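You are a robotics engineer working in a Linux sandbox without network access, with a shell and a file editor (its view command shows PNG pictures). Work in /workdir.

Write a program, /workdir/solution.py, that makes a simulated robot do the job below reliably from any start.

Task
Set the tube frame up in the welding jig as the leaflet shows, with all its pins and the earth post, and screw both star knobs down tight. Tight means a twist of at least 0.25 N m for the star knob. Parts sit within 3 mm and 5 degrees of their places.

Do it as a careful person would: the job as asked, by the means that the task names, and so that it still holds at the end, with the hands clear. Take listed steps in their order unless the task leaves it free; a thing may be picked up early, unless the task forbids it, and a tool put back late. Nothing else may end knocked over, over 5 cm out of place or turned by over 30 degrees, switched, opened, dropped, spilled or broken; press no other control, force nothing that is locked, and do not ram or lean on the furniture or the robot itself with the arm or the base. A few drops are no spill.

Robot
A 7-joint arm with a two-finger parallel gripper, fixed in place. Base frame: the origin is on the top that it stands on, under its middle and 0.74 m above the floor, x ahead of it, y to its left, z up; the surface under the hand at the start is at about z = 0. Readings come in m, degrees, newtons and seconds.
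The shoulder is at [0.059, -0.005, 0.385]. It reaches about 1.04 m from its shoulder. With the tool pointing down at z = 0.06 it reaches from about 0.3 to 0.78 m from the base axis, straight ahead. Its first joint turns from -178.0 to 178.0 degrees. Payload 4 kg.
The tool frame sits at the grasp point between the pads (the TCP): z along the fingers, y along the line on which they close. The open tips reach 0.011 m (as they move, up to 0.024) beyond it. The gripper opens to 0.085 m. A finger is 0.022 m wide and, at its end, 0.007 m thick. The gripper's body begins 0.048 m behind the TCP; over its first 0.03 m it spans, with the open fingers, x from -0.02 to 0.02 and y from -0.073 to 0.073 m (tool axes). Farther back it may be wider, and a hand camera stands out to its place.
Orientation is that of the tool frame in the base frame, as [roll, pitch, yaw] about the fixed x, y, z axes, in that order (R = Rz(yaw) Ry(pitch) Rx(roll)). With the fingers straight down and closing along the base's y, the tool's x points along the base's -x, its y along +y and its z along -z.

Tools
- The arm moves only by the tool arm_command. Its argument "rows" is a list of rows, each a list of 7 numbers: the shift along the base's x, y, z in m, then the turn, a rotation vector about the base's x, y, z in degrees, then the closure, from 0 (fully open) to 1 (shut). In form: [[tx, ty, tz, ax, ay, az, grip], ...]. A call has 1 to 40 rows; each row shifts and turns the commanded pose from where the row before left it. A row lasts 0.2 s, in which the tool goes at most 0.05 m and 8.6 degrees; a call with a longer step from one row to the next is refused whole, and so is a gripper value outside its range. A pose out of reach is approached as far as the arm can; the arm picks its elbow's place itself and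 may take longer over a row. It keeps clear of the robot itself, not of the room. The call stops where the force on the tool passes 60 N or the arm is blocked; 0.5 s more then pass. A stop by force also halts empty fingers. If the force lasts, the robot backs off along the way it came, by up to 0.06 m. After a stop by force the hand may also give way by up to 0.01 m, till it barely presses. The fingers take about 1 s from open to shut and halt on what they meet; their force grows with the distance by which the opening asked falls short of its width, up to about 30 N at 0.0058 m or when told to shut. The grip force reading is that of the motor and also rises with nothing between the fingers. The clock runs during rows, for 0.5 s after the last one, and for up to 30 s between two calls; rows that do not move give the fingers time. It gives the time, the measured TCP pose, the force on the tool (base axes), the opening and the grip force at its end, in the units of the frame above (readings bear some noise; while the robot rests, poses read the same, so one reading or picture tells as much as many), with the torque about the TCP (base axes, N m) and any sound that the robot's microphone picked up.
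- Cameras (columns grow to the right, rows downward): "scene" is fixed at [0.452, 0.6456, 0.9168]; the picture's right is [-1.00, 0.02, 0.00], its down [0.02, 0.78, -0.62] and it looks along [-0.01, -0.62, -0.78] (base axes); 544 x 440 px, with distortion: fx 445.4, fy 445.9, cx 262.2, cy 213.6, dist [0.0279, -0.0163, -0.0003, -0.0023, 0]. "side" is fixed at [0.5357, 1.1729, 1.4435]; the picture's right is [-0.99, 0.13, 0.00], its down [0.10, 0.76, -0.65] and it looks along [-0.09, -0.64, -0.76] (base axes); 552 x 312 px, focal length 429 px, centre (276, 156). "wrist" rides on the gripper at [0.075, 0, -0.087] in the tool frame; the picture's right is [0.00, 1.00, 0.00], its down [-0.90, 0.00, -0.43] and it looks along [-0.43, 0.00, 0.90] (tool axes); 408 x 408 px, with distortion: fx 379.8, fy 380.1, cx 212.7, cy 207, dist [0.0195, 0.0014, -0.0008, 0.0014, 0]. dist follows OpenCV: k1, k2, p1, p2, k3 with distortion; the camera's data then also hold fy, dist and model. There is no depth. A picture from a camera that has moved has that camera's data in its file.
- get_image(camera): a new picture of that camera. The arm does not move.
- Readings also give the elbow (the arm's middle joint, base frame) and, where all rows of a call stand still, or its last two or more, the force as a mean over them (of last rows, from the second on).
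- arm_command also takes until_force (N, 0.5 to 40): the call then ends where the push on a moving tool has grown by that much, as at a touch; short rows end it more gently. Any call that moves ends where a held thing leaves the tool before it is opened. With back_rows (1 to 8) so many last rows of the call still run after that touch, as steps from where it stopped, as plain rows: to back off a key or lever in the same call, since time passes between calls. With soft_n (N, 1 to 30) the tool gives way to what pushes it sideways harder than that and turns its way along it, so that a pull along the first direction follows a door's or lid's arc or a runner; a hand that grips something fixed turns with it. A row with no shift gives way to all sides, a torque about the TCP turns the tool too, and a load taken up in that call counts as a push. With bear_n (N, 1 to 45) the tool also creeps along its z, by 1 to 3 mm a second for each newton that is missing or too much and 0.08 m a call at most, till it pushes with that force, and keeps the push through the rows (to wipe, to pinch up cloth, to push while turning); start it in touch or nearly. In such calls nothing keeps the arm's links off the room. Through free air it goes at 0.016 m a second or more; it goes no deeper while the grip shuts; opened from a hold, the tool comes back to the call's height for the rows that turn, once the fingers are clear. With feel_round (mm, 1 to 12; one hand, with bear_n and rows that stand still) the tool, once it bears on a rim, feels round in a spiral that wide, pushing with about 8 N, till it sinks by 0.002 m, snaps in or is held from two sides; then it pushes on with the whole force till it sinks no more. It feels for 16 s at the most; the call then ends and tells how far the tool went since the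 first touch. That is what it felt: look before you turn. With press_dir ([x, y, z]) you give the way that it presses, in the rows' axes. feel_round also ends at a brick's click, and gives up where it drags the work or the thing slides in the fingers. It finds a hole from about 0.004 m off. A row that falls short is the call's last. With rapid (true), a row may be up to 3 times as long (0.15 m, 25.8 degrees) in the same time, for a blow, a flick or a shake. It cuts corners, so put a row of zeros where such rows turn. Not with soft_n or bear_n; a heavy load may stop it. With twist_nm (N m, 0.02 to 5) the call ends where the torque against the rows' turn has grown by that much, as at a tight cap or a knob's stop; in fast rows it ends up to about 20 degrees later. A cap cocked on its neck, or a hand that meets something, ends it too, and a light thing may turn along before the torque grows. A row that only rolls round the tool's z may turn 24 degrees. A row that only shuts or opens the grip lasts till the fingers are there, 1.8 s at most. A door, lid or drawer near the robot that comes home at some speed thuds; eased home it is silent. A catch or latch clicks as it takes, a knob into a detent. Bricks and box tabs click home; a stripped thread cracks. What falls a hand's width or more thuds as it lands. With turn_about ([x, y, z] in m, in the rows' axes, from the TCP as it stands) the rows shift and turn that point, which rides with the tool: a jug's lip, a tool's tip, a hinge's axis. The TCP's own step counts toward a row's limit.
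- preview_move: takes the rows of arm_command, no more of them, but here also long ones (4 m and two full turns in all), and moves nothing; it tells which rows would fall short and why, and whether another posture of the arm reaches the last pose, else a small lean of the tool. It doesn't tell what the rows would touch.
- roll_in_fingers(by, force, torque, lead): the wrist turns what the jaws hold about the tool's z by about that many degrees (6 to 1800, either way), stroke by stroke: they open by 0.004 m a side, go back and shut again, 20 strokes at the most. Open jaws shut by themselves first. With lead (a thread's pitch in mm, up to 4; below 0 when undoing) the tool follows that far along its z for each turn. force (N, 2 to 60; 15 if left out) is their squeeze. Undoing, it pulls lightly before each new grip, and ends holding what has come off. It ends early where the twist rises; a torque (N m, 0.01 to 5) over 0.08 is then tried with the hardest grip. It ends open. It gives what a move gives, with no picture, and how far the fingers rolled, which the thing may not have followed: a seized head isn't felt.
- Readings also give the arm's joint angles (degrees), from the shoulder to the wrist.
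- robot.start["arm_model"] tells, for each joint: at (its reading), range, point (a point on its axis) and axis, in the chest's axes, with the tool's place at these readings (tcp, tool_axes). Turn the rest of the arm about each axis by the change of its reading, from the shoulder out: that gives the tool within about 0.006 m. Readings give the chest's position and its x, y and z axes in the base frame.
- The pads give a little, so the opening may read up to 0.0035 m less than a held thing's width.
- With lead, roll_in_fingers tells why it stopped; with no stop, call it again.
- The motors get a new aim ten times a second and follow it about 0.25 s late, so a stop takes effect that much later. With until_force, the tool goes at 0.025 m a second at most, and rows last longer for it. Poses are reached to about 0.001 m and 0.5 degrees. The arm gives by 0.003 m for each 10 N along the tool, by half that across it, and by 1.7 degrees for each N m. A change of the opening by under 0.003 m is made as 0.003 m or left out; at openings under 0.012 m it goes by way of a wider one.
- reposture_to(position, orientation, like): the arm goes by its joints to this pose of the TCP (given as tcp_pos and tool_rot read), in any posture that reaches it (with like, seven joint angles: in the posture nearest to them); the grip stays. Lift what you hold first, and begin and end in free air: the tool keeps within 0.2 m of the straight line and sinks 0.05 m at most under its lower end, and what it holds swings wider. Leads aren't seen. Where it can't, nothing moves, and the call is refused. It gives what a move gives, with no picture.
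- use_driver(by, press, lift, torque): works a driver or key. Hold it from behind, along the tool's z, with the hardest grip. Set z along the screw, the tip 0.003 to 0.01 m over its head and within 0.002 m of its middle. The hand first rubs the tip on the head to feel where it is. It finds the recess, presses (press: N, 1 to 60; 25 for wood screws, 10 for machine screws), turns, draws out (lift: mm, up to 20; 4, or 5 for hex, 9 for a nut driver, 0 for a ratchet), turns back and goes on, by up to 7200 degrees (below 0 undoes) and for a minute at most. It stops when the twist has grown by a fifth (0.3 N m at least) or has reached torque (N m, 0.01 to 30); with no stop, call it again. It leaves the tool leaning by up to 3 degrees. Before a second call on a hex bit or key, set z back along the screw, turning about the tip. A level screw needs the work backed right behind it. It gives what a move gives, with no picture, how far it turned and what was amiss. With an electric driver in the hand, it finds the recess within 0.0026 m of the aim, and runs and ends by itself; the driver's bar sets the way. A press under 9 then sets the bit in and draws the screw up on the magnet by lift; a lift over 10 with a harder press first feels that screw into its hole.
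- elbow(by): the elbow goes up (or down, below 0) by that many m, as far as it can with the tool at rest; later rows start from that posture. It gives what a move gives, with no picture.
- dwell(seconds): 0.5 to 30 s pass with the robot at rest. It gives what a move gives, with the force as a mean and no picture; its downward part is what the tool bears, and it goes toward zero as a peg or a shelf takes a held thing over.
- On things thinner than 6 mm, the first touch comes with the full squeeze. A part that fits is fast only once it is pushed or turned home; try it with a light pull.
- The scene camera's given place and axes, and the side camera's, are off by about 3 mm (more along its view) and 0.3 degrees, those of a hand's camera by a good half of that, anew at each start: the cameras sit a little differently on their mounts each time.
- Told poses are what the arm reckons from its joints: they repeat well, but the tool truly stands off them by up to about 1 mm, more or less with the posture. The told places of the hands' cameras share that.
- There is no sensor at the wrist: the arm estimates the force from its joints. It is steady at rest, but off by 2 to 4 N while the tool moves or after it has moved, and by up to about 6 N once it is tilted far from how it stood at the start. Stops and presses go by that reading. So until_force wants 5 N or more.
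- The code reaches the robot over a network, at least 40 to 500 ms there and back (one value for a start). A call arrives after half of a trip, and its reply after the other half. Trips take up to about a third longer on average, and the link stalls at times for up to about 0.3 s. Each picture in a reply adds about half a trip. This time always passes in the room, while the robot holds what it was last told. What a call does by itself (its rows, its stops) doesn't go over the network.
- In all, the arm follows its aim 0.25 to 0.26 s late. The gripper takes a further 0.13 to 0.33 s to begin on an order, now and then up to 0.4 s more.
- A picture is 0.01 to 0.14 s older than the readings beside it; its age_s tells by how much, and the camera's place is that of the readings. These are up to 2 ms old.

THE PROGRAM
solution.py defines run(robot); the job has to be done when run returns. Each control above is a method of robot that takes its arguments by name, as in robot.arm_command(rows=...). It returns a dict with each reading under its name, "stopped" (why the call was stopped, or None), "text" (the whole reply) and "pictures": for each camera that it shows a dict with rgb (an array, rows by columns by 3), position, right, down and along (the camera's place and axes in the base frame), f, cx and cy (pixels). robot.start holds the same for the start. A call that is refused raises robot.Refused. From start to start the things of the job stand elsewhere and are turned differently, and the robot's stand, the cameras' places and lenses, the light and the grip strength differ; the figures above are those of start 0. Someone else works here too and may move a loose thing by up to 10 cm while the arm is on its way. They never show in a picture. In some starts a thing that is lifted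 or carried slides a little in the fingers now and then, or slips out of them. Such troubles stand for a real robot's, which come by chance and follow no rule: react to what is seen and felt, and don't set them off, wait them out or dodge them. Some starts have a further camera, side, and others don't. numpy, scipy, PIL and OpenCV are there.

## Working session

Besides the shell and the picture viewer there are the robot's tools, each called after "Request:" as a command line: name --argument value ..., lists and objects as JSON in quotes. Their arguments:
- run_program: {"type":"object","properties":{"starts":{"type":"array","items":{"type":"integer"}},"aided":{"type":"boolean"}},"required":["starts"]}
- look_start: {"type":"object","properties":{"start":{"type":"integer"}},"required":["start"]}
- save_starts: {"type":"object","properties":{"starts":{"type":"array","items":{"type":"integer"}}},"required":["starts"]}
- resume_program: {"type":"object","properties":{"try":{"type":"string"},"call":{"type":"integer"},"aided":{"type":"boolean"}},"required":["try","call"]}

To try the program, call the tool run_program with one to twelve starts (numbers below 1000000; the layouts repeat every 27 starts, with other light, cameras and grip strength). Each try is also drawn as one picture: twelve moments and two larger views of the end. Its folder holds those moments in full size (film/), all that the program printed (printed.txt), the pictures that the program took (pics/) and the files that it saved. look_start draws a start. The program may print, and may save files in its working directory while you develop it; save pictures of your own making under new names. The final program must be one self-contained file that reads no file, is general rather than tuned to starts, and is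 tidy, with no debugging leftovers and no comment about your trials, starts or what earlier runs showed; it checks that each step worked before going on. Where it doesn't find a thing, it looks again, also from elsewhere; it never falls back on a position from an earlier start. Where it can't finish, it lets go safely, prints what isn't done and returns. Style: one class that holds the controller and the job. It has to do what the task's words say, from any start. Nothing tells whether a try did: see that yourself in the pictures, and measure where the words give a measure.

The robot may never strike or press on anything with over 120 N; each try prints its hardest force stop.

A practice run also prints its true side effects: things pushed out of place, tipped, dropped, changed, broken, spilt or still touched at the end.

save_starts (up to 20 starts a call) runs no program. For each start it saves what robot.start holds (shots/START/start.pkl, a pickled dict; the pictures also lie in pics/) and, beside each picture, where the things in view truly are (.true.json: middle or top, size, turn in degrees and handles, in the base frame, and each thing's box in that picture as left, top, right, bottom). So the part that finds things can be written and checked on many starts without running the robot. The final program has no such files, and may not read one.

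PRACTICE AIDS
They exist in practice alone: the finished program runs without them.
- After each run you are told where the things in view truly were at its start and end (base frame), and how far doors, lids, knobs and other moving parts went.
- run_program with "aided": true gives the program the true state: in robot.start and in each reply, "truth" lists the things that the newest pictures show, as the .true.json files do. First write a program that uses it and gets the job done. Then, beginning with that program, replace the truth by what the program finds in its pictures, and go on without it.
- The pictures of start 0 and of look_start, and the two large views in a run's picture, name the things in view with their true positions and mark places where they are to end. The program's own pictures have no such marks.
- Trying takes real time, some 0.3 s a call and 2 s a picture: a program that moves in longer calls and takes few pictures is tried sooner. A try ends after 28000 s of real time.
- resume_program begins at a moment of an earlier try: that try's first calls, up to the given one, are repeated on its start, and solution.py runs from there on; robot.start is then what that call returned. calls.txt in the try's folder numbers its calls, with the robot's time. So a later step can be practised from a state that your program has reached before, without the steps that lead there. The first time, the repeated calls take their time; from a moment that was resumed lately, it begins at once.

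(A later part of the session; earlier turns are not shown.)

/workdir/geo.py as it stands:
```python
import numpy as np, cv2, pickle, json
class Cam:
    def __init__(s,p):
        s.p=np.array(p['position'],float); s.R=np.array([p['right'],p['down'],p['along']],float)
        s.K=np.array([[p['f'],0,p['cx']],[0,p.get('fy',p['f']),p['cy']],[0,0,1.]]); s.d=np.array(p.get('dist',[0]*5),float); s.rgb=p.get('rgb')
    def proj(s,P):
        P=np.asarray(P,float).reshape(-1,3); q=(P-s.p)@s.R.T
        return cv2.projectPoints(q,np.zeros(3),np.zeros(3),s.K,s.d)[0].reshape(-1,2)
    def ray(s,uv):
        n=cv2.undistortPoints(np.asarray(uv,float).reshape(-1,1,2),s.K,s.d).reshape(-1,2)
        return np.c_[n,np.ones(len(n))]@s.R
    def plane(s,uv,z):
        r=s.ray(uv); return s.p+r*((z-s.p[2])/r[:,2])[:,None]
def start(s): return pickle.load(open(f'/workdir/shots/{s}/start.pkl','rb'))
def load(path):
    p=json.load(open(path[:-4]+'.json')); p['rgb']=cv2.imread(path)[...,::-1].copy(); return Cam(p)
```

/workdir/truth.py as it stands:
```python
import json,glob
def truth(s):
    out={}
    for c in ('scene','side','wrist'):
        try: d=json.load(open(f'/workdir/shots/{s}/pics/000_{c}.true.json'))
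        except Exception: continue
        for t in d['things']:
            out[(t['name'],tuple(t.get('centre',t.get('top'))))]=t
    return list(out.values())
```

Request:
run_program --starts '[216,217,218,219,220,221,222,223,224,225,226,227]'

```text
start 216: the program ran to its end; ended at 1601 s after 648 calls; force stops 0; side effects: none; picture: runs/043_start216/film.png
truly, at the start (base frame, m): short mitred tube middle [0.094, -0.335, 0.013], turned -47.0 degrees; long mitred tube middle [0.381, -0.2, 0.013], turned -134.0 degrees; cross tube middle [-0.068, -0.402, 0.013], turned 139.0 degrees; clamp bar middle [0.544, 0.05, 0.006], turned -43.0 degrees; short mitred tube middle [0.072, -0.426, 0.013], turned -41.0 degrees; long mitred tube middle [0.119, -0.248, 0.013], turned -44.0 degrees; cross tube middle [0.255, -0.479, 0.013], turned 47.0 degrees; clamp bar middle [0.777, 0.012, 0.006], turned 131.0 degrees; stop pin middle [0.421, 0.134, 0.02], turned 75.0 degrees; stop pin middle [0.453, 0.229, 0.02], turned 43.0 degrees; stop pin middle [0.533, 0.331, 0.02], turned -121.0 degrees; stop pin middle [0.692, -0.085, 0.02], turned 52.0 degrees; stop pin middle [0.739, -0.122, 0.02], turned 40.0 degrees; stop pin middle [0.541, 0.132, 0.02], turned -27.0 degrees; stop pin middle [0.329, 0.196, 0.02], turned 142.0 degrees; stop pin middle [0.346, 0.3, 0.02], turned 56.0 degrees
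truly, at the end (base frame, m): short mitred tube middle [0.244, -0.138, 0.053], turned -45.0 degrees; long mitred tube middle [0.279, 0.004, 0.053], turned -135.0 degrees; cross tube middle [0.385, 0.003, 0.053], turned 135.0 degrees; clamp bar middle [0.368, -0.014, 0.071], turned -45.0 degrees; short mitred tube middle [0.421, 0.039, 0.053], turned 135.0 degrees; long mitred tube middle [0.385, -0.104, 0.053], turned 45.0 degrees; cross tube middle [0.279, -0.102, 0.053], turned 135.0 degrees; clamp bar middle [0.297, -0.084, 0.071], turned -45.0 degrees; stop pin middle [0.332, 0.092, 0.042], turned 45.0 degrees; stop pin middle [0.474, -0.05, 0.042], turned 12.0 degrees; stop pin middle [0.227, -0.156, 0.042], turned 167.0 degrees; stop pin middle [0.403, 0.021, 0.042], turned 9.0 degrees; stop pin middle [0.438, 0.057, 0.042], turned -19.0 degrees; stop pin middle [0.333, -0.191, 0.042], turned -74.0 degrees; stop pin middle [0.191, -0.049, 0.042], turned 97.0 degrees; stop pin middle [0.262, -0.12, 0.042], turned 26.0 degrees
long mitred tube: it has slipped
short mitred tube: it has slipped
short mitred tube: it has slipped
short mitred tube: it has slipped
star knob: stops after 5.7 turns and withstands 1.12 N m by the wrist's give, 0.74 N m by the torque reading
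star knob: stops after 5.7 turns and withstands 1.00 N m by the wrist's give, 0.48 N m by the torque reading
The frame is set up and clamped.

start 217: the program ran to its end; ended at 1613 s after 689 calls; force stops 0; side effects: none; picture: runs/043_start217/film.png
truly, at the start (base frame, m): short mitred tube middle [0.219, -0.339, 0.013], turned -39.0 degrees; long mitred tube middle [0.296, -0.08, 0.013], turned 10.0 degrees; cross tube middle [0.328, -0.319, 0.013], turned -86.0 degrees; clamp bar middle [0.352, 0.367, 0.006], turned 4.0 degrees; short mitred tube middle [0.602, -0.328, 0.013], turned -174.0 degrees; long mitred tube middle [0.325, -0.15, 0.013], turned 0.0 degrees; cross tube middle [0.455, -0.238, 0.013], turned -118.0 degrees; clamp bar middle [0.545, 0.461, 0.006], turned -152.0 degrees; stop pin middle [0.322, 0.425, 0.02], turned 141.0 degrees; stop pin middle [0.226, 0.446, 0.02], turned 3.0 degrees; stop pin middle [0.124, 0.343, 0.02], turned 69.0 degrees; stop pin middle [0.222, 0.397, 0.02], turned -32.0 degrees; stop pin middle [0.272, 0.648, 0.02], turned -95.0 degrees; stop pin middle [0.373, 0.438, 0.02], turned 106.0 degrees; stop pin middle [0.035, 0.523, 0.02], turned -116.0 degrees; stop pin middle [0.412, 0.198, 0.02], turned -52.0 degrees
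truly, at the end (base frame, m): short mitred tube middle [0.27, 0.025, 0.053], turned 0.0 degrees; long mitred tube middle [0.346, 0.151, 0.053], turned 90.0 degrees; cross tube middle [0.27, 0.225, 0.053], turned 0.0 degrees; clamp bar middle [0.269, 0.2, 0.071], turned 0.0 degrees; short mitred tube middle [0.271, 0.275, 0.053], turned -180.0 degrees; long mitred tube middle [0.194, 0.15, 0.053], turned -90.0 degrees; cross tube middle [0.27, 0.075, 0.053], turned 0.0 degrees; clamp bar middle [0.27, 0.1, 0.071], turned 180.0 degrees; stop pin middle [0.37, 0.25, 0.042], turned 125.0 degrees; stop pin middle [0.27, 0.05, 0.042], turned -12.0 degrees; stop pin middle [0.17, 0.05, 0.042], turned -4.0 degrees; stop pin middle [0.37, 0.05, 0.042], turned -92.0 degrees; stop pin middle [0.27, 0.25, 0.042], turned -125.0 degrees; stop pin middle [0.27, 0.0, 0.042], turned 46.0 degrees; stop pin middle [0.27, 0.3, 0.042], turned -146.0 degrees; stop pin middle [0.17, 0.25, 0.042], turned 37.0 degrees
stop pin: it has slipped
cross tube: it has slipped
star knob: stops after 5.9 turns and withstands 0.81 N m by the wrist's give, 0.44 N m by the torque reading
star knob: stops after 5.7 turns and withstands 1.12 N m by the wrist's give, 0.74 N m by the torque reading
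The frame is set up and clamped.

start 218: the program ran to its end; ended at 1411 s after 578 calls; force stops 0; side effects: none; picture: runs/043_start218/film.png
truly, at the start (base frame, m): short mitred tube middle [0.328, -0.218, 0.013], turned 2.0 degrees; long mitred tube middle [0.388, -0.082, 0.013], turned -11.0 degrees; cross tube middle [0.56, -0.256, 0.013], turned -73.0 degrees; clamp bar middle [0.408, 0.397, 0.006], turned 33.0 degrees; short mitred tube middle [0.165, -0.253, 0.013], turned 58.0 degrees; long mitred tube middle [0.376, -0.161, 0.013], turned -2.0 degrees; cross tube middle [0.413, -0.334, 0.013], turned -55.0 degrees; clamp bar middle [0.147, 0.416, 0.006], turned 171.0 degrees; stop pin middle [0.575, 0.503, 0.02], turned -92.0 degrees; stop pin middle [0.18, 0.229, 0.02], turned -115.0 degrees; stop pin middle [0.466, 0.639, 0.02], turned -153.0 degrees; stop pin middle [0.337, 0.654, 0.02], turned -65.0 degrees; stop pin middle [0.189, 0.349, 0.02], turned 108.0 degrees; stop pin middle [0.267, 0.339, 0.02], turned 42.0 degrees; stop pin middle [0.271, 0.388, 0.02], turned 114.0 degrees; stop pin middle [0.54, 0.553, 0.02], turned -96.0 degrees
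truly, at the end (base frame, m): short mitred tube middle [0.32, 0.025, 0.053], turned 0.0 degrees; long mitred tube middle [0.396, 0.151, 0.053], turned 90.0 degrees; cross tube middle [0.32, 0.075, 0.053], turned 0.0 degrees; clamp bar middle [0.32, 0.1, 0.071], turned 0.0 degrees; short mitred tube middle [0.32, 0.275, 0.053], turned -180.0 degrees; long mitred tube middle [0.244, 0.15, 0.053], turned -90.0 degrees; cross tube middle [0.32, 0.225, 0.053], turned 0.0 degrees; clamp bar middle [0.32, 0.2, 0.071], turned 0.0 degrees; stop pin middle [0.22, 0.25, 0.042], turned -46.0 degrees; stop pin middle [0.32, 0.0, 0.042], turned 65.0 degrees; stop pin middle [0.32, 0.05, 0.042], turned -123.0 degrees; stop pin middle [0.42, 0.25, 0.042], turned -95.0 degrees; stop pin middle [0.32, 0.3, 0.042], turned -168.0 degrees; stop pin middle [0.32, 0.25, 0.042], turned -3.0 degrees; stop pin middle [0.22, 0.05, 0.042], turned 69.0 degrees; stop pin middle [0.42, 0.05, 0.042], turned -126.0 degrees
stop pin: the fingers did not get hold of it
star knob: stops after 5.7 turns and withstands 0.82 N m by the wrist's give, 0.56 N m by the torque reading
star knob: stops after 5.7 turns and withstands 0.41 N m by the wrist's give, 0.34 N m by the torque reading
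The frame is set up and clamped.

start 219: the program ran to its end; ended at 1544 s after 574 calls; force stops 0; side effects: none; picture: runs/043_start219/film.png
truly, at the start (base frame, m): short mitred tube middle [0.109, -0.35, 0.013], turned -35.0 degrees; long mitred tube middle [0.214, -0.27, 0.013], turned -42.0 degrees; cross tube middle [0.167, -0.519, 0.013], turned -154.0 degrees; clamp bar middle [0.553, 0.057, 0.006], turned -49.0 degrees; short mitred tube middle [0.034, -0.464, 0.013], turned -163.0 degrees; long mitred tube middle [0.212, -0.358, 0.013], turned -42.0 degrees; cross tube middle [0.224, -0.599, 0.013], turned 73.0 degrees; clamp bar middle [0.639, 0.079, 0.006], turned -41.0 degrees; stop pin middle [0.655, -0.029, 0.02], turned -61.0 degrees; stop pin middle [0.37, 0.231, 0.02], turned 147.0 degrees; stop pin middle [0.512, 0.172, 0.02], turned -174.0 degrees; stop pin middle [0.845, 0.011, 0.02], turned -123.0 degrees; stop pin middle [0.804, 0.047, 0.02], turned -72.0 degrees; stop pin middle [0.575, 0.362, 0.02], turned 8.0 degrees; stop pin middle [0.754, 0.194, 0.02], turned -180.0 degrees; stop pin middle [0.367, 0.164, 0.02], turned -18.0 degrees
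truly, at the end (base frame, m): short mitred tube middle [0.279, -0.174, 0.053], turned -45.0 degrees; long mitred tube middle [0.422, -0.138, 0.053], turned 45.0 degrees; cross tube middle [0.314, -0.138, 0.053], turned -45.0 degrees; clamp bar middle [0.333, -0.12, 0.071], turned -45.0 degrees; short mitred tube middle [0.456, 0.003, 0.053], turned 135.0 degrees; long mitred tube middle [0.315, -0.03, 0.053], turned -135.0 degrees; cross tube middle [0.421, -0.032, 0.053], turned 135.0 degrees; clamp bar middle [0.403, -0.049, 0.071], turned -45.0 degrees; stop pin middle [0.368, 0.057, 0.042], turned -44.0 degrees; stop pin middle [0.51, -0.085, 0.042], turned 102.0 degrees; stop pin middle [0.368, -0.227, 0.042], turned 141.0 degrees; stop pin middle [0.439, -0.014, 0.042], turned -123.0 degrees; stop pin middle [0.297, -0.155, 0.042], turned -88.0 degrees; stop pin middle [0.261, -0.191, 0.042], turned -67.0 degrees; stop pin middle [0.473, 0.021, 0.042], turned 166.0 degrees; stop pin middle [0.226, -0.085, 0.042], turned -79.0 degrees
star knob: stops after 5.7 turns and withstands 0.94 N m by the wrist's give, 0.53 N m by the torque reading
star knob: stops after 5.7 turns and withstands 0.94 N m by the wrist's give, 0.67 N m by the torque reading
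earth post: it is no longer where it was
The frame is set up and clamped.

start 220: the program ran to its end; ended at 733 s after 288 calls; force stops 0; side effects: none; picture: runs/043_start220/film.png
truly, at the start (base frame, m): short mitred tube middle [0.337, -0.266, 0.013], turned -5.0 degrees; long mitred tube middle [0.464, -0.155, 0.013], turned 1.0 degrees; cross tube middle [0.46, -0.305, 0.013], turned -90.0 degrees; clamp bar middle [0.403, 0.321, 0.006], turned 6.0 degrees; short mitred tube middle [0.225, -0.391, 0.013], turned 115.0 degrees; long mitred tube middle [0.376, -0.205, 0.013], turned 0.0 degrees; cross tube middle [0.604, -0.311, 0.013], turned -137.0 degrees; clamp bar middle [0.397, 0.403, 0.006], turned 6.0 degrees; stop pin middle [0.16, 0.554, 0.02], turned 130.0 degrees; stop pin middle [0.267, 0.59, 0.02], turned 70.0 degrees; stop pin middle [0.482, 0.625, 0.02], turned 80.0 degrees; stop pin middle [0.063, 0.26, 0.02], turned 158.0 degrees; stop pin middle [0.131, 0.49, 0.02], turned -158.0 degrees; stop pin middle [0.107, 0.395, 0.02], turned -90.0 degrees; stop pin middle [0.611, 0.408, 0.02], turned -123.0 degrees; stop pin middle [0.564, 0.389, 0.02], turned 155.0 degrees
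truly, at the end (base frame, m): short mitred tube middle [0.337, -0.266, 0.013], turned -5.0 degrees; long mitred tube middle [0.464, -0.155, 0.013], turned 1.0 degrees; cross tube middle [0.46, -0.305, 0.013], turned -90.0 degrees; clamp bar middle [0.403, 0.321, 0.006], turned 6.0 degrees; short mitred tube middle [0.225, -0.391, 0.013], turned 115.0 degrees; long mitred tube middle [0.376, -0.205, 0.013], turned 0.0 degrees; cross tube middle [0.604, -0.311, 0.013], turned -137.0 degrees; clamp bar middle [0.397, 0.403, 0.006], turned 6.0 degrees; stop pin middle [0.32, 0.0, 0.042], turned 70.0 degrees; stop pin middle [0.32, -0.05, 0.042], turned -20.0 degrees; stop pin middle [0.32, 0.2, 0.042], turned 65.0 degrees; stop pin middle [0.22, 0.0, 0.042], turned 114.0 degrees; stop pin middle [0.42, 0.2, 0.042], turned 142.0 degrees; stop pin middle [0.22, 0.2, 0.042], turned -165.0 degrees; stop pin middle [0.42, 0.0, 0.042], turned -152.0 degrees; stop pin middle [0.642, 0.344, 0.012], turned 62.0 degrees
stop pin: the fingers did not get hold of it
stop pin: found no way to grip it
stop pin: found no way to grip it
stop pin: found no way to grip it
stop pin: found no way to grip it
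stop pin: found no way to grip it
stop pin: found no way to grip it
Giving up: the stop pin did not get to its place.
Not done: stop pin at [-150.    0.] mm not set; long mitred tube at [ 0. 75.] mm not set; long mitred tube at [  0. -75.] mm not set; short mitred tube at [125.   0.] mm not set; short mitred tube at [-125.    0.] mm not set; cross tube at [75.  0.] mm not set; cross tube at [-75.   0.] mm not set; clamp bar at [50.  0.] mm not set; clamp bar at [-50.   0.] mm not set; star knob at [50.  0.] mm not set; star knob at [-50.   0.] mm not set; earth post at [150. 100.] mm not set

start 221: the program ran to its end; ended at 1499 s after 619 calls; force stops 0; side effects: none; picture: runs/043_start221/film.png
truly, at the start (base frame, m): short mitred tube middle [0.288, -0.281, 0.013], turned -166.0 degrees; long mitred tube middle [0.267, -0.132, 0.013], turned 2.0 degrees; cross tube middle [0.506, -0.347, 0.013], turned 80.0 degrees; clamp bar middle [0.48, 0.247, 0.006], turned -78.0 degrees; short mitred tube middle [0.335, -0.408, 0.013], turned -36.0 degrees; long mitred tube middle [0.348, -0.206, 0.013], turned 0.0 degrees; cross tube middle [0.575, -0.18, 0.013], turned 9.0 degrees; clamp bar middle [0.297, 0.371, 0.006], turned 1.0 degrees; stop pin middle [0.625, 0.386, 0.02], turned -29.0 degrees; stop pin middle [0.151, 0.529, 0.02], turned 141.0 degrees; stop pin middle [0.161, 0.296, 0.02], turned 171.0 degrees; stop pin middle [0.233, 0.583, 0.02], turned 72.0 degrees; stop pin middle [0.582, 0.498, 0.02], turned 70.0 degrees; stop pin middle [0.588, 0.447, 0.02], turned 68.0 degrees; stop pin middle [0.569, 0.392, 0.02], turned 178.0 degrees; stop pin middle [0.358, 0.409, 0.012], turned -2.0 degrees
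truly, at the end (base frame, m): short mitred tube middle [0.32, -0.025, 0.053], turned 0.0 degrees; long mitred tube middle [0.396, 0.101, 0.053], turned 90.0 degrees; cross tube middle [0.32, 0.175, 0.053], turned -180.0 degrees; clamp bar middle [0.32, 0.15, 0.071], turned 0.0 degrees; short mitred tube middle [0.32, 0.226, 0.053], turned -180.0 degrees; long mitred tube middle [0.244, 0.101, 0.053], turned -90.0 degrees; cross tube middle [0.321, 0.025, 0.053], turned 0.0 degrees; clamp bar middle [0.32, 0.05, 0.071], turned 0.0 degrees; stop pin middle [0.42, 0.0, 0.042], turned -76.0 degrees; stop pin middle [0.32, 0.0, 0.042], turned 21.0 degrees; stop pin middle [0.22, 0.0, 0.042], turned 146.0 degrees; stop pin middle [0.32, 0.2, 0.042], turned 42.0 degrees; stop pin middle [0.32, -0.05, 0.042], turned 85.0 degrees; stop pin middle [0.42, 0.2, 0.042], turned 55.0 degrees; stop pin middle [0.22, 0.2, 0.042], turned 178.0 degrees; stop pin middle [0.32, 0.25, 0.042], turned 71.0 degrees
stop pin: it has slipped
stop pin: it has slipped
short mitred tube: it has slipped
star knob: stops after 5.7 turns and withstands 1.12 N m by the wrist's give, 0.63 N m by the torque reading
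star knob: stops after 5.7 turns and withstands 1.00 N m by the wrist's give, 0.45 N m by the torque reading
The frame is set up and clamped.

start 222: the program ran to its end; ended at 1903 s after 641 calls; force stops 0; side effects: none; picture: runs/043_start222/film.png
truly, at the start (base frame, m): short mitred tube middle [0.064, -0.291, 0.013], turned -42.0 degrees; long mitred tube middle [0.163, -0.213, 0.013], turned -39.0 degrees; cross tube middle [0.281, -0.446, 0.013], turned -136.0 degrees; clamp bar middle [0.55, 0.055, 0.006], turned -45.0 degrees; short mitred tube middle [0.031, -0.328, 0.013], turned -45.0 degrees; long mitred tube middle [0.167, -0.319, 0.013], turned -46.0 degrees; cross tube middle [-0.014, -0.457, 0.013], turned 61.0 degrees; clamp bar middle [0.556, 0.138, 0.006], turned -37.0 degrees; stop pin middle [0.57, 0.431, 0.02], turned -126.0 degrees; stop pin middle [0.504, -0.12, 0.02], turned 83.0 degrees; stop pin middle [0.443, 0.188, 0.02], turned 87.0 degrees; stop pin middle [0.424, 0.37, 0.02], turned -55.0 degrees; stop pin middle [0.707, 0.303, 0.02], turned -39.0 degrees; stop pin middle [0.792, 0.108, 0.02], turned -49.0 degrees; stop pin middle [0.777, 0.002, 0.02], turned -99.0 degrees; stop pin middle [0.766, 0.228, 0.02], turned -146.0 degrees
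truly, at the end (base frame, m): short mitred tube middle [0.244, -0.138, 0.053], turned -45.0 degrees; long mitred tube middle [0.386, -0.103, 0.053], turned 45.0 degrees; cross tube middle [0.385, 0.003, 0.053], turned 135.0 degrees; clamp bar middle [0.367, -0.014, 0.071], turned -45.0 degrees; short mitred tube middle [0.421, 0.039, 0.053], turned 135.0 degrees; long mitred tube middle [0.279, 0.005, 0.053], turned -135.0 degrees; cross tube middle [0.279, -0.103, 0.053], turned -45.0 degrees; clamp bar middle [0.297, -0.085, 0.071], turned -45.0 degrees; stop pin middle [0.226, -0.156, 0.042], turned 144.0 degrees; stop pin middle [0.191, -0.049, 0.042], turned 55.0 degrees; stop pin middle [0.439, 0.056, 0.042], turned 141.0 degrees; stop pin middle [0.332, 0.092, 0.042], turned -82.0 degrees; stop pin middle [0.261, -0.12, 0.042], turned 36.0 degrees; stop pin middle [0.474, -0.05, 0.042], turned -56.0 degrees; stop pin middle [0.333, -0.191, 0.042], turned -135.0 degrees; stop pin middle [0.403, 0.021, 0.042], turned -101.0 degrees
stop pin: it has slipped
cross tube: the fingers did not get hold of it
cross tube: it has slipped
star knob: stops after 5.7 turns and withstands 0.82 N m by the wrist's give, 0.52 N m by the torque reading
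star knob: stops after 5.7 turns and withstands 1.00 N m by the wrist's give, 0.67 N m by the torque reading
The frame is set up and clamped.

start 223: the program ran to its end; ended at 1454 s after 553 calls; force stops 0; side effects: none; picture: runs/043_start223/film.png
truly, at the start (base frame, m): short mitred tube middle [0.379, -0.233, 0.013], turned 117.0 degrees; long mitred tube middle [0.349, -0.026, 0.013], turned -7.0 degrees; cross tube middle [0.634, -0.184, 0.013], turned -168.0 degrees; clamp bar middle [0.466, 0.344, 0.006], turned 89.0 degrees; short mitred tube middle [0.195, -0.236, 0.013], turned -89.0 degrees; long mitred tube middle [0.353, -0.106, 0.013], turned 1.0 degrees; cross tube middle [0.57, -0.323, 0.013], turned -19.0 degrees; clamp bar middle [0.057, 0.414, 0.006], turned 72.0 degrees; stop pin middle [0.22, 0.406, 0.02], turned 52.0 degrees; stop pin middle [0.542, 0.689, 0.02], turned 2.0 degrees; stop pin middle [0.363, 0.673, 0.02], turned -168.0 degrees; stop pin middle [0.46, 0.558, 0.026], turned -83.0 degrees; stop pin middle [0.535, 0.563, 0.02], turned 37.0 degrees; stop pin middle [0.365, 0.515, 0.02], turned -37.0 degrees; stop pin middle [0.387, 0.394, 0.02], turned -170.0 degrees; stop pin middle [0.525, 0.491, 0.02], turned 26.0 degrees
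truly, at the end (base frame, m): short mitred tube middle [0.319, 0.075, 0.053], turned 0.0 degrees; long mitred tube middle [0.396, 0.2, 0.053], turned 90.0 degrees; cross tube middle [0.319, 0.125, 0.053], turned 180.0 degrees; clamp bar middle [0.319, 0.251, 0.071], turned 0.0 degrees; short mitred tube middle [0.321, 0.325, 0.053], turned -180.0 degrees; long mitred tube middle [0.244, 0.199, 0.053], turned -90.0 degrees; cross tube middle [0.32, 0.275, 0.053], turned 0.0 degrees; clamp bar middle [0.32, 0.15, 0.071], turned 0.0 degrees; stop pin middle [0.22, 0.1, 0.042], turned 11.0 degrees; stop pin middle [0.32, 0.35, 0.042], turned 3.0 degrees; stop pin middle [0.32, 0.05, 0.042], turned 73.0 degrees; stop pin middle [0.32, 0.3, 0.042], turned -98.0 degrees; stop pin middle [0.32, 0.1, 0.042], turned 52.0 degrees; stop pin middle [0.42, 0.1, 0.042], turned -112.0 degrees; stop pin middle [0.22, 0.3, 0.042], turned 176.0 degrees; stop pin middle [0.42, 0.3, 0.042], turned 33.0 degrees
star knob: stops after 5.7 turns and withstands 1.00 N m by the wrist's give, 0.66 N m by the torque reading
star knob: stops after 6.4 turns and withstands 0.59 N m by the wrist's give, 0.49 N m by the torque reading
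The frame is set up and clamped.

start 224: the program ran to its end; ended at 1893 s after 656 calls; force stops 0; side effects: none; picture: runs/043_start224/film.png
truly, at the start (base frame, m): short mitred tube middle [0.13, -0.357, 0.013], turned -49.0 degrees; long mitred tube middle [0.175, -0.234, 0.013], turned -41.0 degrees; cross tube middle [-0.01, -0.236, 0.013], turned 105.0 degrees; clamp bar middle [0.592, 0.082, 0.006], turned -45.0 degrees; short mitred tube middle [0.107, -0.434, 0.013], turned -43.0 degrees; long mitred tube middle [0.146, -0.29, 0.013], turned -46.0 degrees; cross tube middle [0.335, -0.494, 0.013], turned 67.0 degrees; clamp bar middle [0.797, 0.002, 0.006], turned 179.0 degrees; stop pin middle [0.314, 0.198, 0.02], turned 146.0 degrees; stop pin middle [0.325, 0.068, 0.02], turned -26.0 degrees; stop pin middle [0.398, 0.157, 0.02], turned -87.0 degrees; stop pin middle [0.578, 0.345, 0.02], turned -113.0 degrees; stop pin middle [0.53, 0.031, 0.012], turned -161.0 degrees; stop pin middle [0.441, 0.222, 0.02], turned 163.0 degrees; stop pin middle [0.713, 0.325, 0.02], turned 142.0 degrees; stop pin middle [0.556, -0.106, 0.02], turned -92.0 degrees
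truly, at the end (base frame, m): short mitred tube middle [0.279, -0.173, 0.053], turned -45.0 degrees; long mitred tube middle [0.422, -0.138, 0.053], turned 45.0 degrees; cross tube middle [0.314, -0.137, 0.053], turned 135.0 degrees; clamp bar middle [0.403, -0.05, 0.071], turned -45.0 degrees; short mitred tube middle [0.456, 0.003, 0.053], turned 135.0 degrees; long mitred tube middle [0.315, -0.03, 0.053], turned -135.0 degrees; cross tube middle [0.421, -0.032, 0.053], turned 135.0 degrees; clamp bar middle [0.332, -0.12, 0.071], turned 135.0 degrees; stop pin middle [0.368, -0.227, 0.042], turned 71.0 degrees; stop pin middle [0.262, -0.191, 0.042], turned -26.0 degrees; stop pin middle [0.368, 0.057, 0.042], turned -117.0 degrees; stop pin middle [0.439, -0.014, 0.042], turned 161.0 degrees; stop pin middle [0.474, 0.021, 0.042], turned -65.0 degrees; stop pin middle [0.509, -0.085, 0.042], turned 119.0 degrees; stop pin middle [0.297, -0.156, 0.042], turned 97.0 degrees; stop pin middle [0.226, -0.085, 0.042], turned -78.0 degrees
stop pin: the fingers did not get hold of it
star knob: stops after 5.7 turns and withstands 0.76 N m by the wrist's give, 0.63 N m by the torque reading
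star knob: stops after 5.7 turns and withstands 0.47 N m by the wrist's give, 0.23 N m by the torque reading
The frame is set up and clamped.

start 225: the program ran to its end; ended at 1516 s after 640 calls; force stops 0; side effects: none; picture: runs/043_start225/film.png
truly, at the start (base frame, m): short mitred tube middle [0.559, -0.285, 0.013], turned -29.0 degrees; long mitred tube middle [0.307, -0.099, 0.013], turned -2.0 degrees; cross tube middle [0.36, -0.296, 0.013], turned -100.0 degrees; clamp bar middle [0.354, 0.372, 0.006], turned 2.0 degrees; short mitred tube middle [0.168, -0.257, 0.013], turned -160.0 degrees; long mitred tube middle [0.36, -0.154, 0.013], turned -1.0 degrees; clamp bar middle [0.532, 0.506, 0.006], turned 83.0 degrees; stop pin middle [0.233, 0.425, 0.02], turned 47.0 degrees; stop pin middle [0.4, 0.605, 0.02], turned 26.0 degrees; stop pin middle [0.333, 0.442, 0.02], turned 6.0 degrees; stop pin middle [0.137, 0.586, 0.02], turned -128.0 degrees; stop pin middle [0.367, 0.668, 0.02], turned -18.0 degrees; stop pin middle [0.224, 0.361, 0.02], turned 109.0 degrees; stop pin middle [0.462, 0.422, 0.02], turned 16.0 degrees; stop pin middle [0.06, 0.331, 0.02], turned 3.0 degrees; copper earth post middle [0.144, 0.658, 0.031], turned 173.0 degrees
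truly, at the end (base frame, m): short mitred tube middle [0.27, 0.275, 0.053], turned -180.0 degrees; long mitred tube middle [0.346, 0.148, 0.053], turned 90.0 degrees; cross tube middle [0.27, 0.075, 0.053], turned 0.0 degrees; clamp bar middle [0.269, 0.2, 0.071], turned 0.0 degrees; short mitred tube middle [0.27, 0.025, 0.053], turned 0.0 degrees; long mitred tube middle [0.194, 0.15, 0.053], turned -90.0 degrees; cross tube middle [0.27, 0.225, 0.053], turned -180.0 degrees; clamp bar middle [0.27, 0.1, 0.071], turned 0.0 degrees; stop pin middle [0.27, 0.3, 0.042], turned 160.0 degrees; stop pin middle [0.27, 0.25, 0.042], turned -19.0 degrees; stop pin middle [0.17, 0.25, 0.042], turned 35.0 degrees; stop pin middle [0.37, 0.25, 0.042], turned -171.0 degrees; stop pin middle [0.27, 0.0, 0.042], turned 27.0 degrees; stop pin middle [0.17, 0.05, 0.042], turned 79.0 degrees; stop pin middle [0.37, 0.05, 0.042], turned -12.0 degrees; stop pin middle [0.27, 0.05, 0.042], turned 48.0 degrees
stop pin: it is no longer where it was
star knob: stops after 5.7 turns and withstands 0.75 N m by the wrist's give, 0.42 N m by the torque reading
star knob: stops after 5.7 turns and withstands 0.53 N m by the wrist's give, 0.32 N m by the torque reading
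The frame is set up and clamped.

start 226: the program ran to its end; ended at 1532 s after 640 calls; force stops 0; side effects: none; picture: runs/043_start226/film.png
truly, at the start (base frame, m): short mitred tube middle [0.122, -0.247, 0.013], turned 97.0 degrees; long mitred tube middle [0.253, -0.073, 0.013], turned -4.0 degrees; cross tube middle [0.411, -0.279, 0.013], turned -101.0 degrees; clamp bar middle [0.335, 0.374, 0.006], turned -6.0 degrees; short mitred tube middle [0.277, -0.387, 0.013], turned -116.0 degrees; long mitred tube middle [0.316, -0.148, 0.013], turned 3.0 degrees; cross tube middle [0.496, -0.21, 0.013], turned 99.0 degrees; clamp bar middle [0.325, 0.451, 0.006], turned 13.0 degrees; stop pin middle [0.608, 0.456, 0.02], turned 59.0 degrees; stop pin middle [0.114, 0.544, 0.02], turned 126.0 degrees; stop pin middle [0.362, 0.659, 0.02], turned 174.0 degrees; stop pin middle [0.292, 0.671, 0.02], turned 141.0 degrees; stop pin middle [0.176, 0.557, 0.02], turned 75.0 degrees; stop pin middle [0.413, 0.3, 0.02], turned -130.0 degrees; stop pin middle [0.101, 0.466, 0.02], turned -5.0 degrees; stop pin middle [0.2, 0.688, 0.02], turned -141.0 degrees
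truly, at the end (base frame, m): short mitred tube middle [0.27, 0.025, 0.053], turned 0.0 degrees; long mitred tube middle [0.346, 0.15, 0.053], turned 90.0 degrees; cross tube middle [0.271, 0.225, 0.053], turned 0.0 degrees; clamp bar middle [0.27, 0.1, 0.071], turned 0.0 degrees; short mitred tube middle [0.27, 0.275, 0.053], turned -180.0 degrees; long mitred tube middle [0.194, 0.15, 0.053], turned -90.0 degrees; cross tube middle [0.271, 0.075, 0.053], turned 180.0 degrees; clamp bar middle [0.269, 0.2, 0.071], turned 0.0 degrees; stop pin middle [0.37, 0.25, 0.042], turned 56.0 degrees; stop pin middle [0.37, 0.05, 0.042], turned 35.0 degrees; stop pin middle [0.27, 0.25, 0.042], turned 159.0 degrees; stop pin middle [0.27, 0.05, 0.042], turned -144.0 degrees; stop pin middle [0.27, 0.3, 0.042], turned 135.0 degrees; stop pin middle [0.17, 0.25, 0.042], turned -40.0 degrees; stop pin middle [0.17, 0.05, 0.042], turned -65.0 degrees; stop pin middle [0.27, 0.0, 0.042], turned -141.0 degrees
star knob: stops after 5.7 turns and withstands 1.11 N m by the wrist's give, 0.38 N m by the torque reading
star knob: stops after 5.7 turns and withstands 1.18 N m by the wrist's give, 0.47 N m by the torque reading
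The frame is set up and clamped.

start 227: the program ran to its end; ended at 1566 s after 626 calls; force stops 0; side effects: none; picture: runs/043_start227/film.png
truly, at the start (base frame, m): short mitred tube middle [0.271, -0.226, 0.013], turned -2.0 degrees; long mitred tube middle [0.369, -0.08, 0.013], turned -2.0 degrees; cross tube middle [0.426, -0.296, 0.013], turned 110.0 degrees; clamp bar middle [0.474, 0.615, 0.006], turned -178.0 degrees; short mitred tube middle [0.291, -0.371, 0.013], turned -145.0 degrees; long mitred tube middle [0.356, -0.143, 0.013], turned 3.0 degrees; cross tube middle [0.578, -0.286, 0.013], turned 156.0 degrees; clamp bar middle [0.538, 0.47, 0.006], turned 85.0 degrees; stop pin middle [0.519, 0.673, 0.02], turned -3.0 degrees; stop pin middle [0.16, 0.322, 0.02], turned 19.0 degrees; stop pin middle [0.316, 0.38, 0.02], turned 122.0 degrees; stop pin middle [0.195, 0.427, 0.02], turned 133.0 degrees; stop pin middle [0.333, 0.604, 0.02], turned 42.0 degrees; stop pin middle [0.096, 0.514, 0.02], turned -170.0 degrees; stop pin middle [0.103, 0.563, 0.02], turned -60.0 degrees; stop pin middle [0.201, 0.56, 0.02], turned 19.0 degrees
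truly, at the end (base frame, m): short mitred tube middle [0.32, 0.025, 0.053], turned 0.0 degrees; long mitred tube middle [0.396, 0.15, 0.053], turned 90.0 degrees; cross tube middle [0.319, 0.075, 0.053], turned 180.0 degrees; clamp bar middle [0.32, 0.2, 0.071], turned -180.0 degrees; short mitred tube middle [0.32, 0.276, 0.053], turned 180.0 degrees; long mitred tube middle [0.244, 0.149, 0.053], turned -90.0 degrees; cross tube middle [0.32, 0.226, 0.053], turned 180.0 degrees; clamp bar middle [0.319, 0.1, 0.071], turned 0.0 degrees; stop pin middle [0.32, 0.25, 0.042], turned -18.0 degrees; stop pin middle [0.22, 0.25, 0.042], turned -40.0 degrees; stop pin middle [0.22, 0.05, 0.042], turned 78.0 degrees; stop pin middle [0.42, 0.05, 0.042], turned 73.0 degrees; stop pin middle [0.32, 0.05, 0.042], turned -17.0 degrees; stop pin middle [0.32, 0.3, 0.042], turned 4.0 degrees; stop pin middle [0.32, 0.0, 0.042], turned -150.0 degrees; stop pin middle [0.42, 0.25, 0.042], turned 19.0 degrees
stop pin: it has slipped
stop pin: it has slipped
star knob: stops after 5.7 turns and withstands 0.82 N m by the wrist's give, 0.49 N m by the torque reading
star knob: stops after 5.7 turns and withstands 0.76 N m by the wrist's give, 0.38 N m by the torque reading
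The frame is set up and clamped.
```

```bash
cd /workdir; ls; cmp solution.py final_1215.py && echo same; ls runs | tail -30; wc -l solution.py
```

```text
__pycache__
brief.py
build.sh
dev
devlib.py
ed.py
ev.sh
final_0820.py
final_1215.py
geo.py
jig0.py
jigs.json
kn.sh
lib.py
mont.py
off.py
pics
plotall.py
rect.py
res.sh
runs
said.py
sh.sh
shots
solution.py
src
src_0430
src_0745
src_0820
src_1215
start0
t1.py
t10.py
t11.py
t12.py
t13.py
t14.py
t15.py
t16.py
t17.py
t18.py
t19.py
t2.py
t20.py
t21.py
t22.py
t23.py
t24.py
t25.py
t26.py
t27.py
t28.py
t29.py
t3.py
t30.py
t31.py
t32.py
t33.py
t34.py
t35.py
t36.py
t37.py
t38.py
t39.py
t4.py
t40.py
t41.py
t42.py
t43.py
t44.py
t45.py
t46.py
t47.py
t48.py
t49.py
t5.py
t50.py
t51.py
t52.py
t53.py
t54.py
t55.py
t56.py
t57.py
t58.py
t59.py
t6.py
t60.py
t61.py
t62.py
t63.py
t64.py
t7.py
t8.py
t9.py
truth.py
v
vs.sh
same
037_start210
037_start211
037_start212
037_start213
037_start214
037_start215
038_start69
038_start70
038_start71
038_start72
038_start73
038_start74
038_start75
038_start76
039_start74
040_start74
041_start75
042_start75
043_start216
043_start217
043_start218
043_start219
043_start220
043_start221
043_start222
043_start223
043_start224
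043_start225
043_start226
043_start227
2218 solution.py
```

```bash
cd /workdir; cat off.py
```

```text
import importlib, numpy as np, cv2, pickle, json, glob
from lib import *
import lib
from geo import start
from truth import truth
np.set_printoptions(precision=4,suppress=True,linewidth=200)
class Fake:
    class Refused(Exception): pass
    def __init__(s,k): s.start=start(k)
def setter(k): return JigSetter(Fake(k))
J=json.load(open('/workdir/jigs.json'))
def staged(s):
    j=setter(s); x,y,t=J[str(s)]; jig=pose((x,y,0.04),t)
    j.jig=Record(kind='jig',pose=jig,doubt=0.); j.things=[j.jig]
    j.table=j.box((-0.64,-0.415,-1),(0.64,0.455,2),jig)
    j.reading=dict(j.reading)
    def repose(tool,q): j.reading['joint angles']=q; j.aim=j.tool=tool; j.hops+=1; return True
    j.repose=repose; j.hops=0
    return j
def surveyed(path,cal=True):
    import re
    k=int(re.search(r'start(\d+)',path).group(1))%27
    j=setter(k); d=pickle.load(open(f'/workdir/runs/{path}/survey.pkl','rb'))
    j.told_mount=d['mount']; j.jig=Record(kind='jig',pose=d['jig'],doubt=0.); j.things=[j.jig]; j.table=d['table']
    for v in d['views']+d['fixed']:
        v.rgb=v.rgb.astype(np.float32); v.slopes=v.classes=None; v.open=j.finger_mask(v)
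    if cal: j.calibrate(d['views']); j.learn_wood(d['views'])
    return j,d['views'],d['fixed'],k
def draw(j,v,items,sc=2,crop=None,held=False):
    im=cv2.resize(v.rgb[...,::-1].astype(np.uint8),None,fx=sc,fy=sc,interpolation=cv2.INTER_CUBIC)
    for kind,f in items:
        p,_=j.shown_edges(v,kind,f,(),held)
        for u in j.project(v,carry(f,p)):
            cv2.circle(im,tuple(np.round((u*sc+(sc-1)/2)*4).astype(int)),2,(0,255,0),-1,cv2.LINE_AA,2)
    if crop is not None:
        u=j.project(v,np.array(crop[0])); r=int(crop[1]*sc)
        im=cv2.getRectSubPix(im,(2*r,2*r),(float(np.clip(u[0]*sc,0,im.shape[1]-1)),float(np.clip(u[1]*sc,0,im.shape[0]-1))))
    return im
def pic(j,path,gap=0.0852):
    p=json.load(open(path[:-4]+'.json')); p['rgb']=cv2.imread(path)[...,::-1].copy(); j.gap=gap
    return j.make_view(p,'wrist' in path)
def stocked(path):
    j,V,F,k=surveyed(path,False); d=pickle.load(open(f'/workdir/runs/{path}/survey.pkl','rb'))
    j.things=d['things']; j.jig=j.things[0]; j.mount_error=d['error']; j.wood=d['wood']; j.calibrated=True; j.level=j.jig.pose[2,3]-JIG_SIZE[2]
    j.reading=dict(j.reading); j.hops=0
    def repose(tool,q): j.reading['joint angles']=q; j.aim=j.tool=tool; j.hops+=1; return True
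    j.repose=repose
    return j,V,F,k
def loadview(run,n):
    v=pickle.load(open(f'/workdir/runs/{run}/view{n:03d}.pkl','rb')); v.rgb=v.rgb.astype(np.float32); v.slopes=v.classes=None; return v
def loadck(run,n):
    import re
    j=JigSetter.__new__(JigSetter); st,seats,i,c=pickle.load(open(f'/workdir/runs/{run}/ck{n:02d}.pkl','rb')); vars(j).update(st); j.jig.seat=None; j.known={}; j.picks={}
    for t in j.things: t.astray=getattr(t,'astray',False)
    return j,seats
def tw(T): t = twist_of(T); return np.r_[t[:3] * 1000, np.degrees(t[3:])]
def top(j,size=460,c=(0.35,0.1),span=1.3):
    im=np.full((size,size,3),255,np.uint8)
    px=lambda p:np.round(np.c_[size/2-(p[:,1]-c[1])*size/span,size/2-(p[:,0]-c[0])*size/span]).astype(np.int32)
    for t in j.things:
        if t.kind=='unseen': continue
        cv2.polylines(im,[cv2.convexHull(px(carry(t.pose,j.skin(t.kind))))],True,(0,0,0) if t.seat is None else (0,150,0),1)
    return im

def restock(run):
    """checkpoint 0 with the survey's views evaluated anew"""
    j,seats=loadck(run,0); L=open(f'/workdir/runs/{run}/log.txt').read(); n0=int(L.split('=== SEAT 0')[1].split('call')[1].split()[0])
    V=[loadview(run,n) for n in sorted(int(f[-7:-4]) for f in glob.glob(f'/workdir/runs/{run}/view*.pkl')) if n<=n0]
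    for v in V: v.camera=v.tool@j.mount; v.open=j.finger_mask(v)
    j.things=[j.jig]; j.things.append(j.find_leaflet(V))
    j.things+=j.take_stock(V,{'rack':1}); j.things+=j.take_stock(V,PARTS)
    return j,seats,V

class Loader(pickle.Unpickler):
    def persistent_load(s, p):
        return None if p == 'none' else pickle.load(open('/workdir/runs/%s/view%03d.pkl' % p, 'rb')).rgb.astype(np.float32)
def loadst(run, n):
    j = JigSetter.__new__(JigSetter); state, step, i = Loader(open('/workdir/runs/%s/st%03d.pkl' % (run, n), 'rb')).load()
    vars(j).update(state); j.known, j.picks = {}, {}
    for v in j.stations + j.references: v.slopes = v.classes = None
    vars(j).setdefault('letdowns',[]); vars(j).setdefault('vain_searches',0)
    for t in j.things: vars(t).setdefault('looks',0)
    for t in j.seats: vars(t).setdefault('turned',0)
    return j, j.seats[i]
def sts(run): return sorted(int(f.split('/st')[-1][:-4]) for f in glob.glob(f'/workdir/runs/{run}/st*.pkl'))
def sheet(ims,c=4,size=None,name='a'):
    ims=[cv2.resize(i,(size,size)) if size else i for i in ims]
    while len(ims)%c: ims.append(ims[0]*0)
    cv2.imwrite(f'/workdir/v/{name}.png',np.vstack([np.hstack(ims[i:i+c]) for i in range(0,len(ims),c)]))
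```

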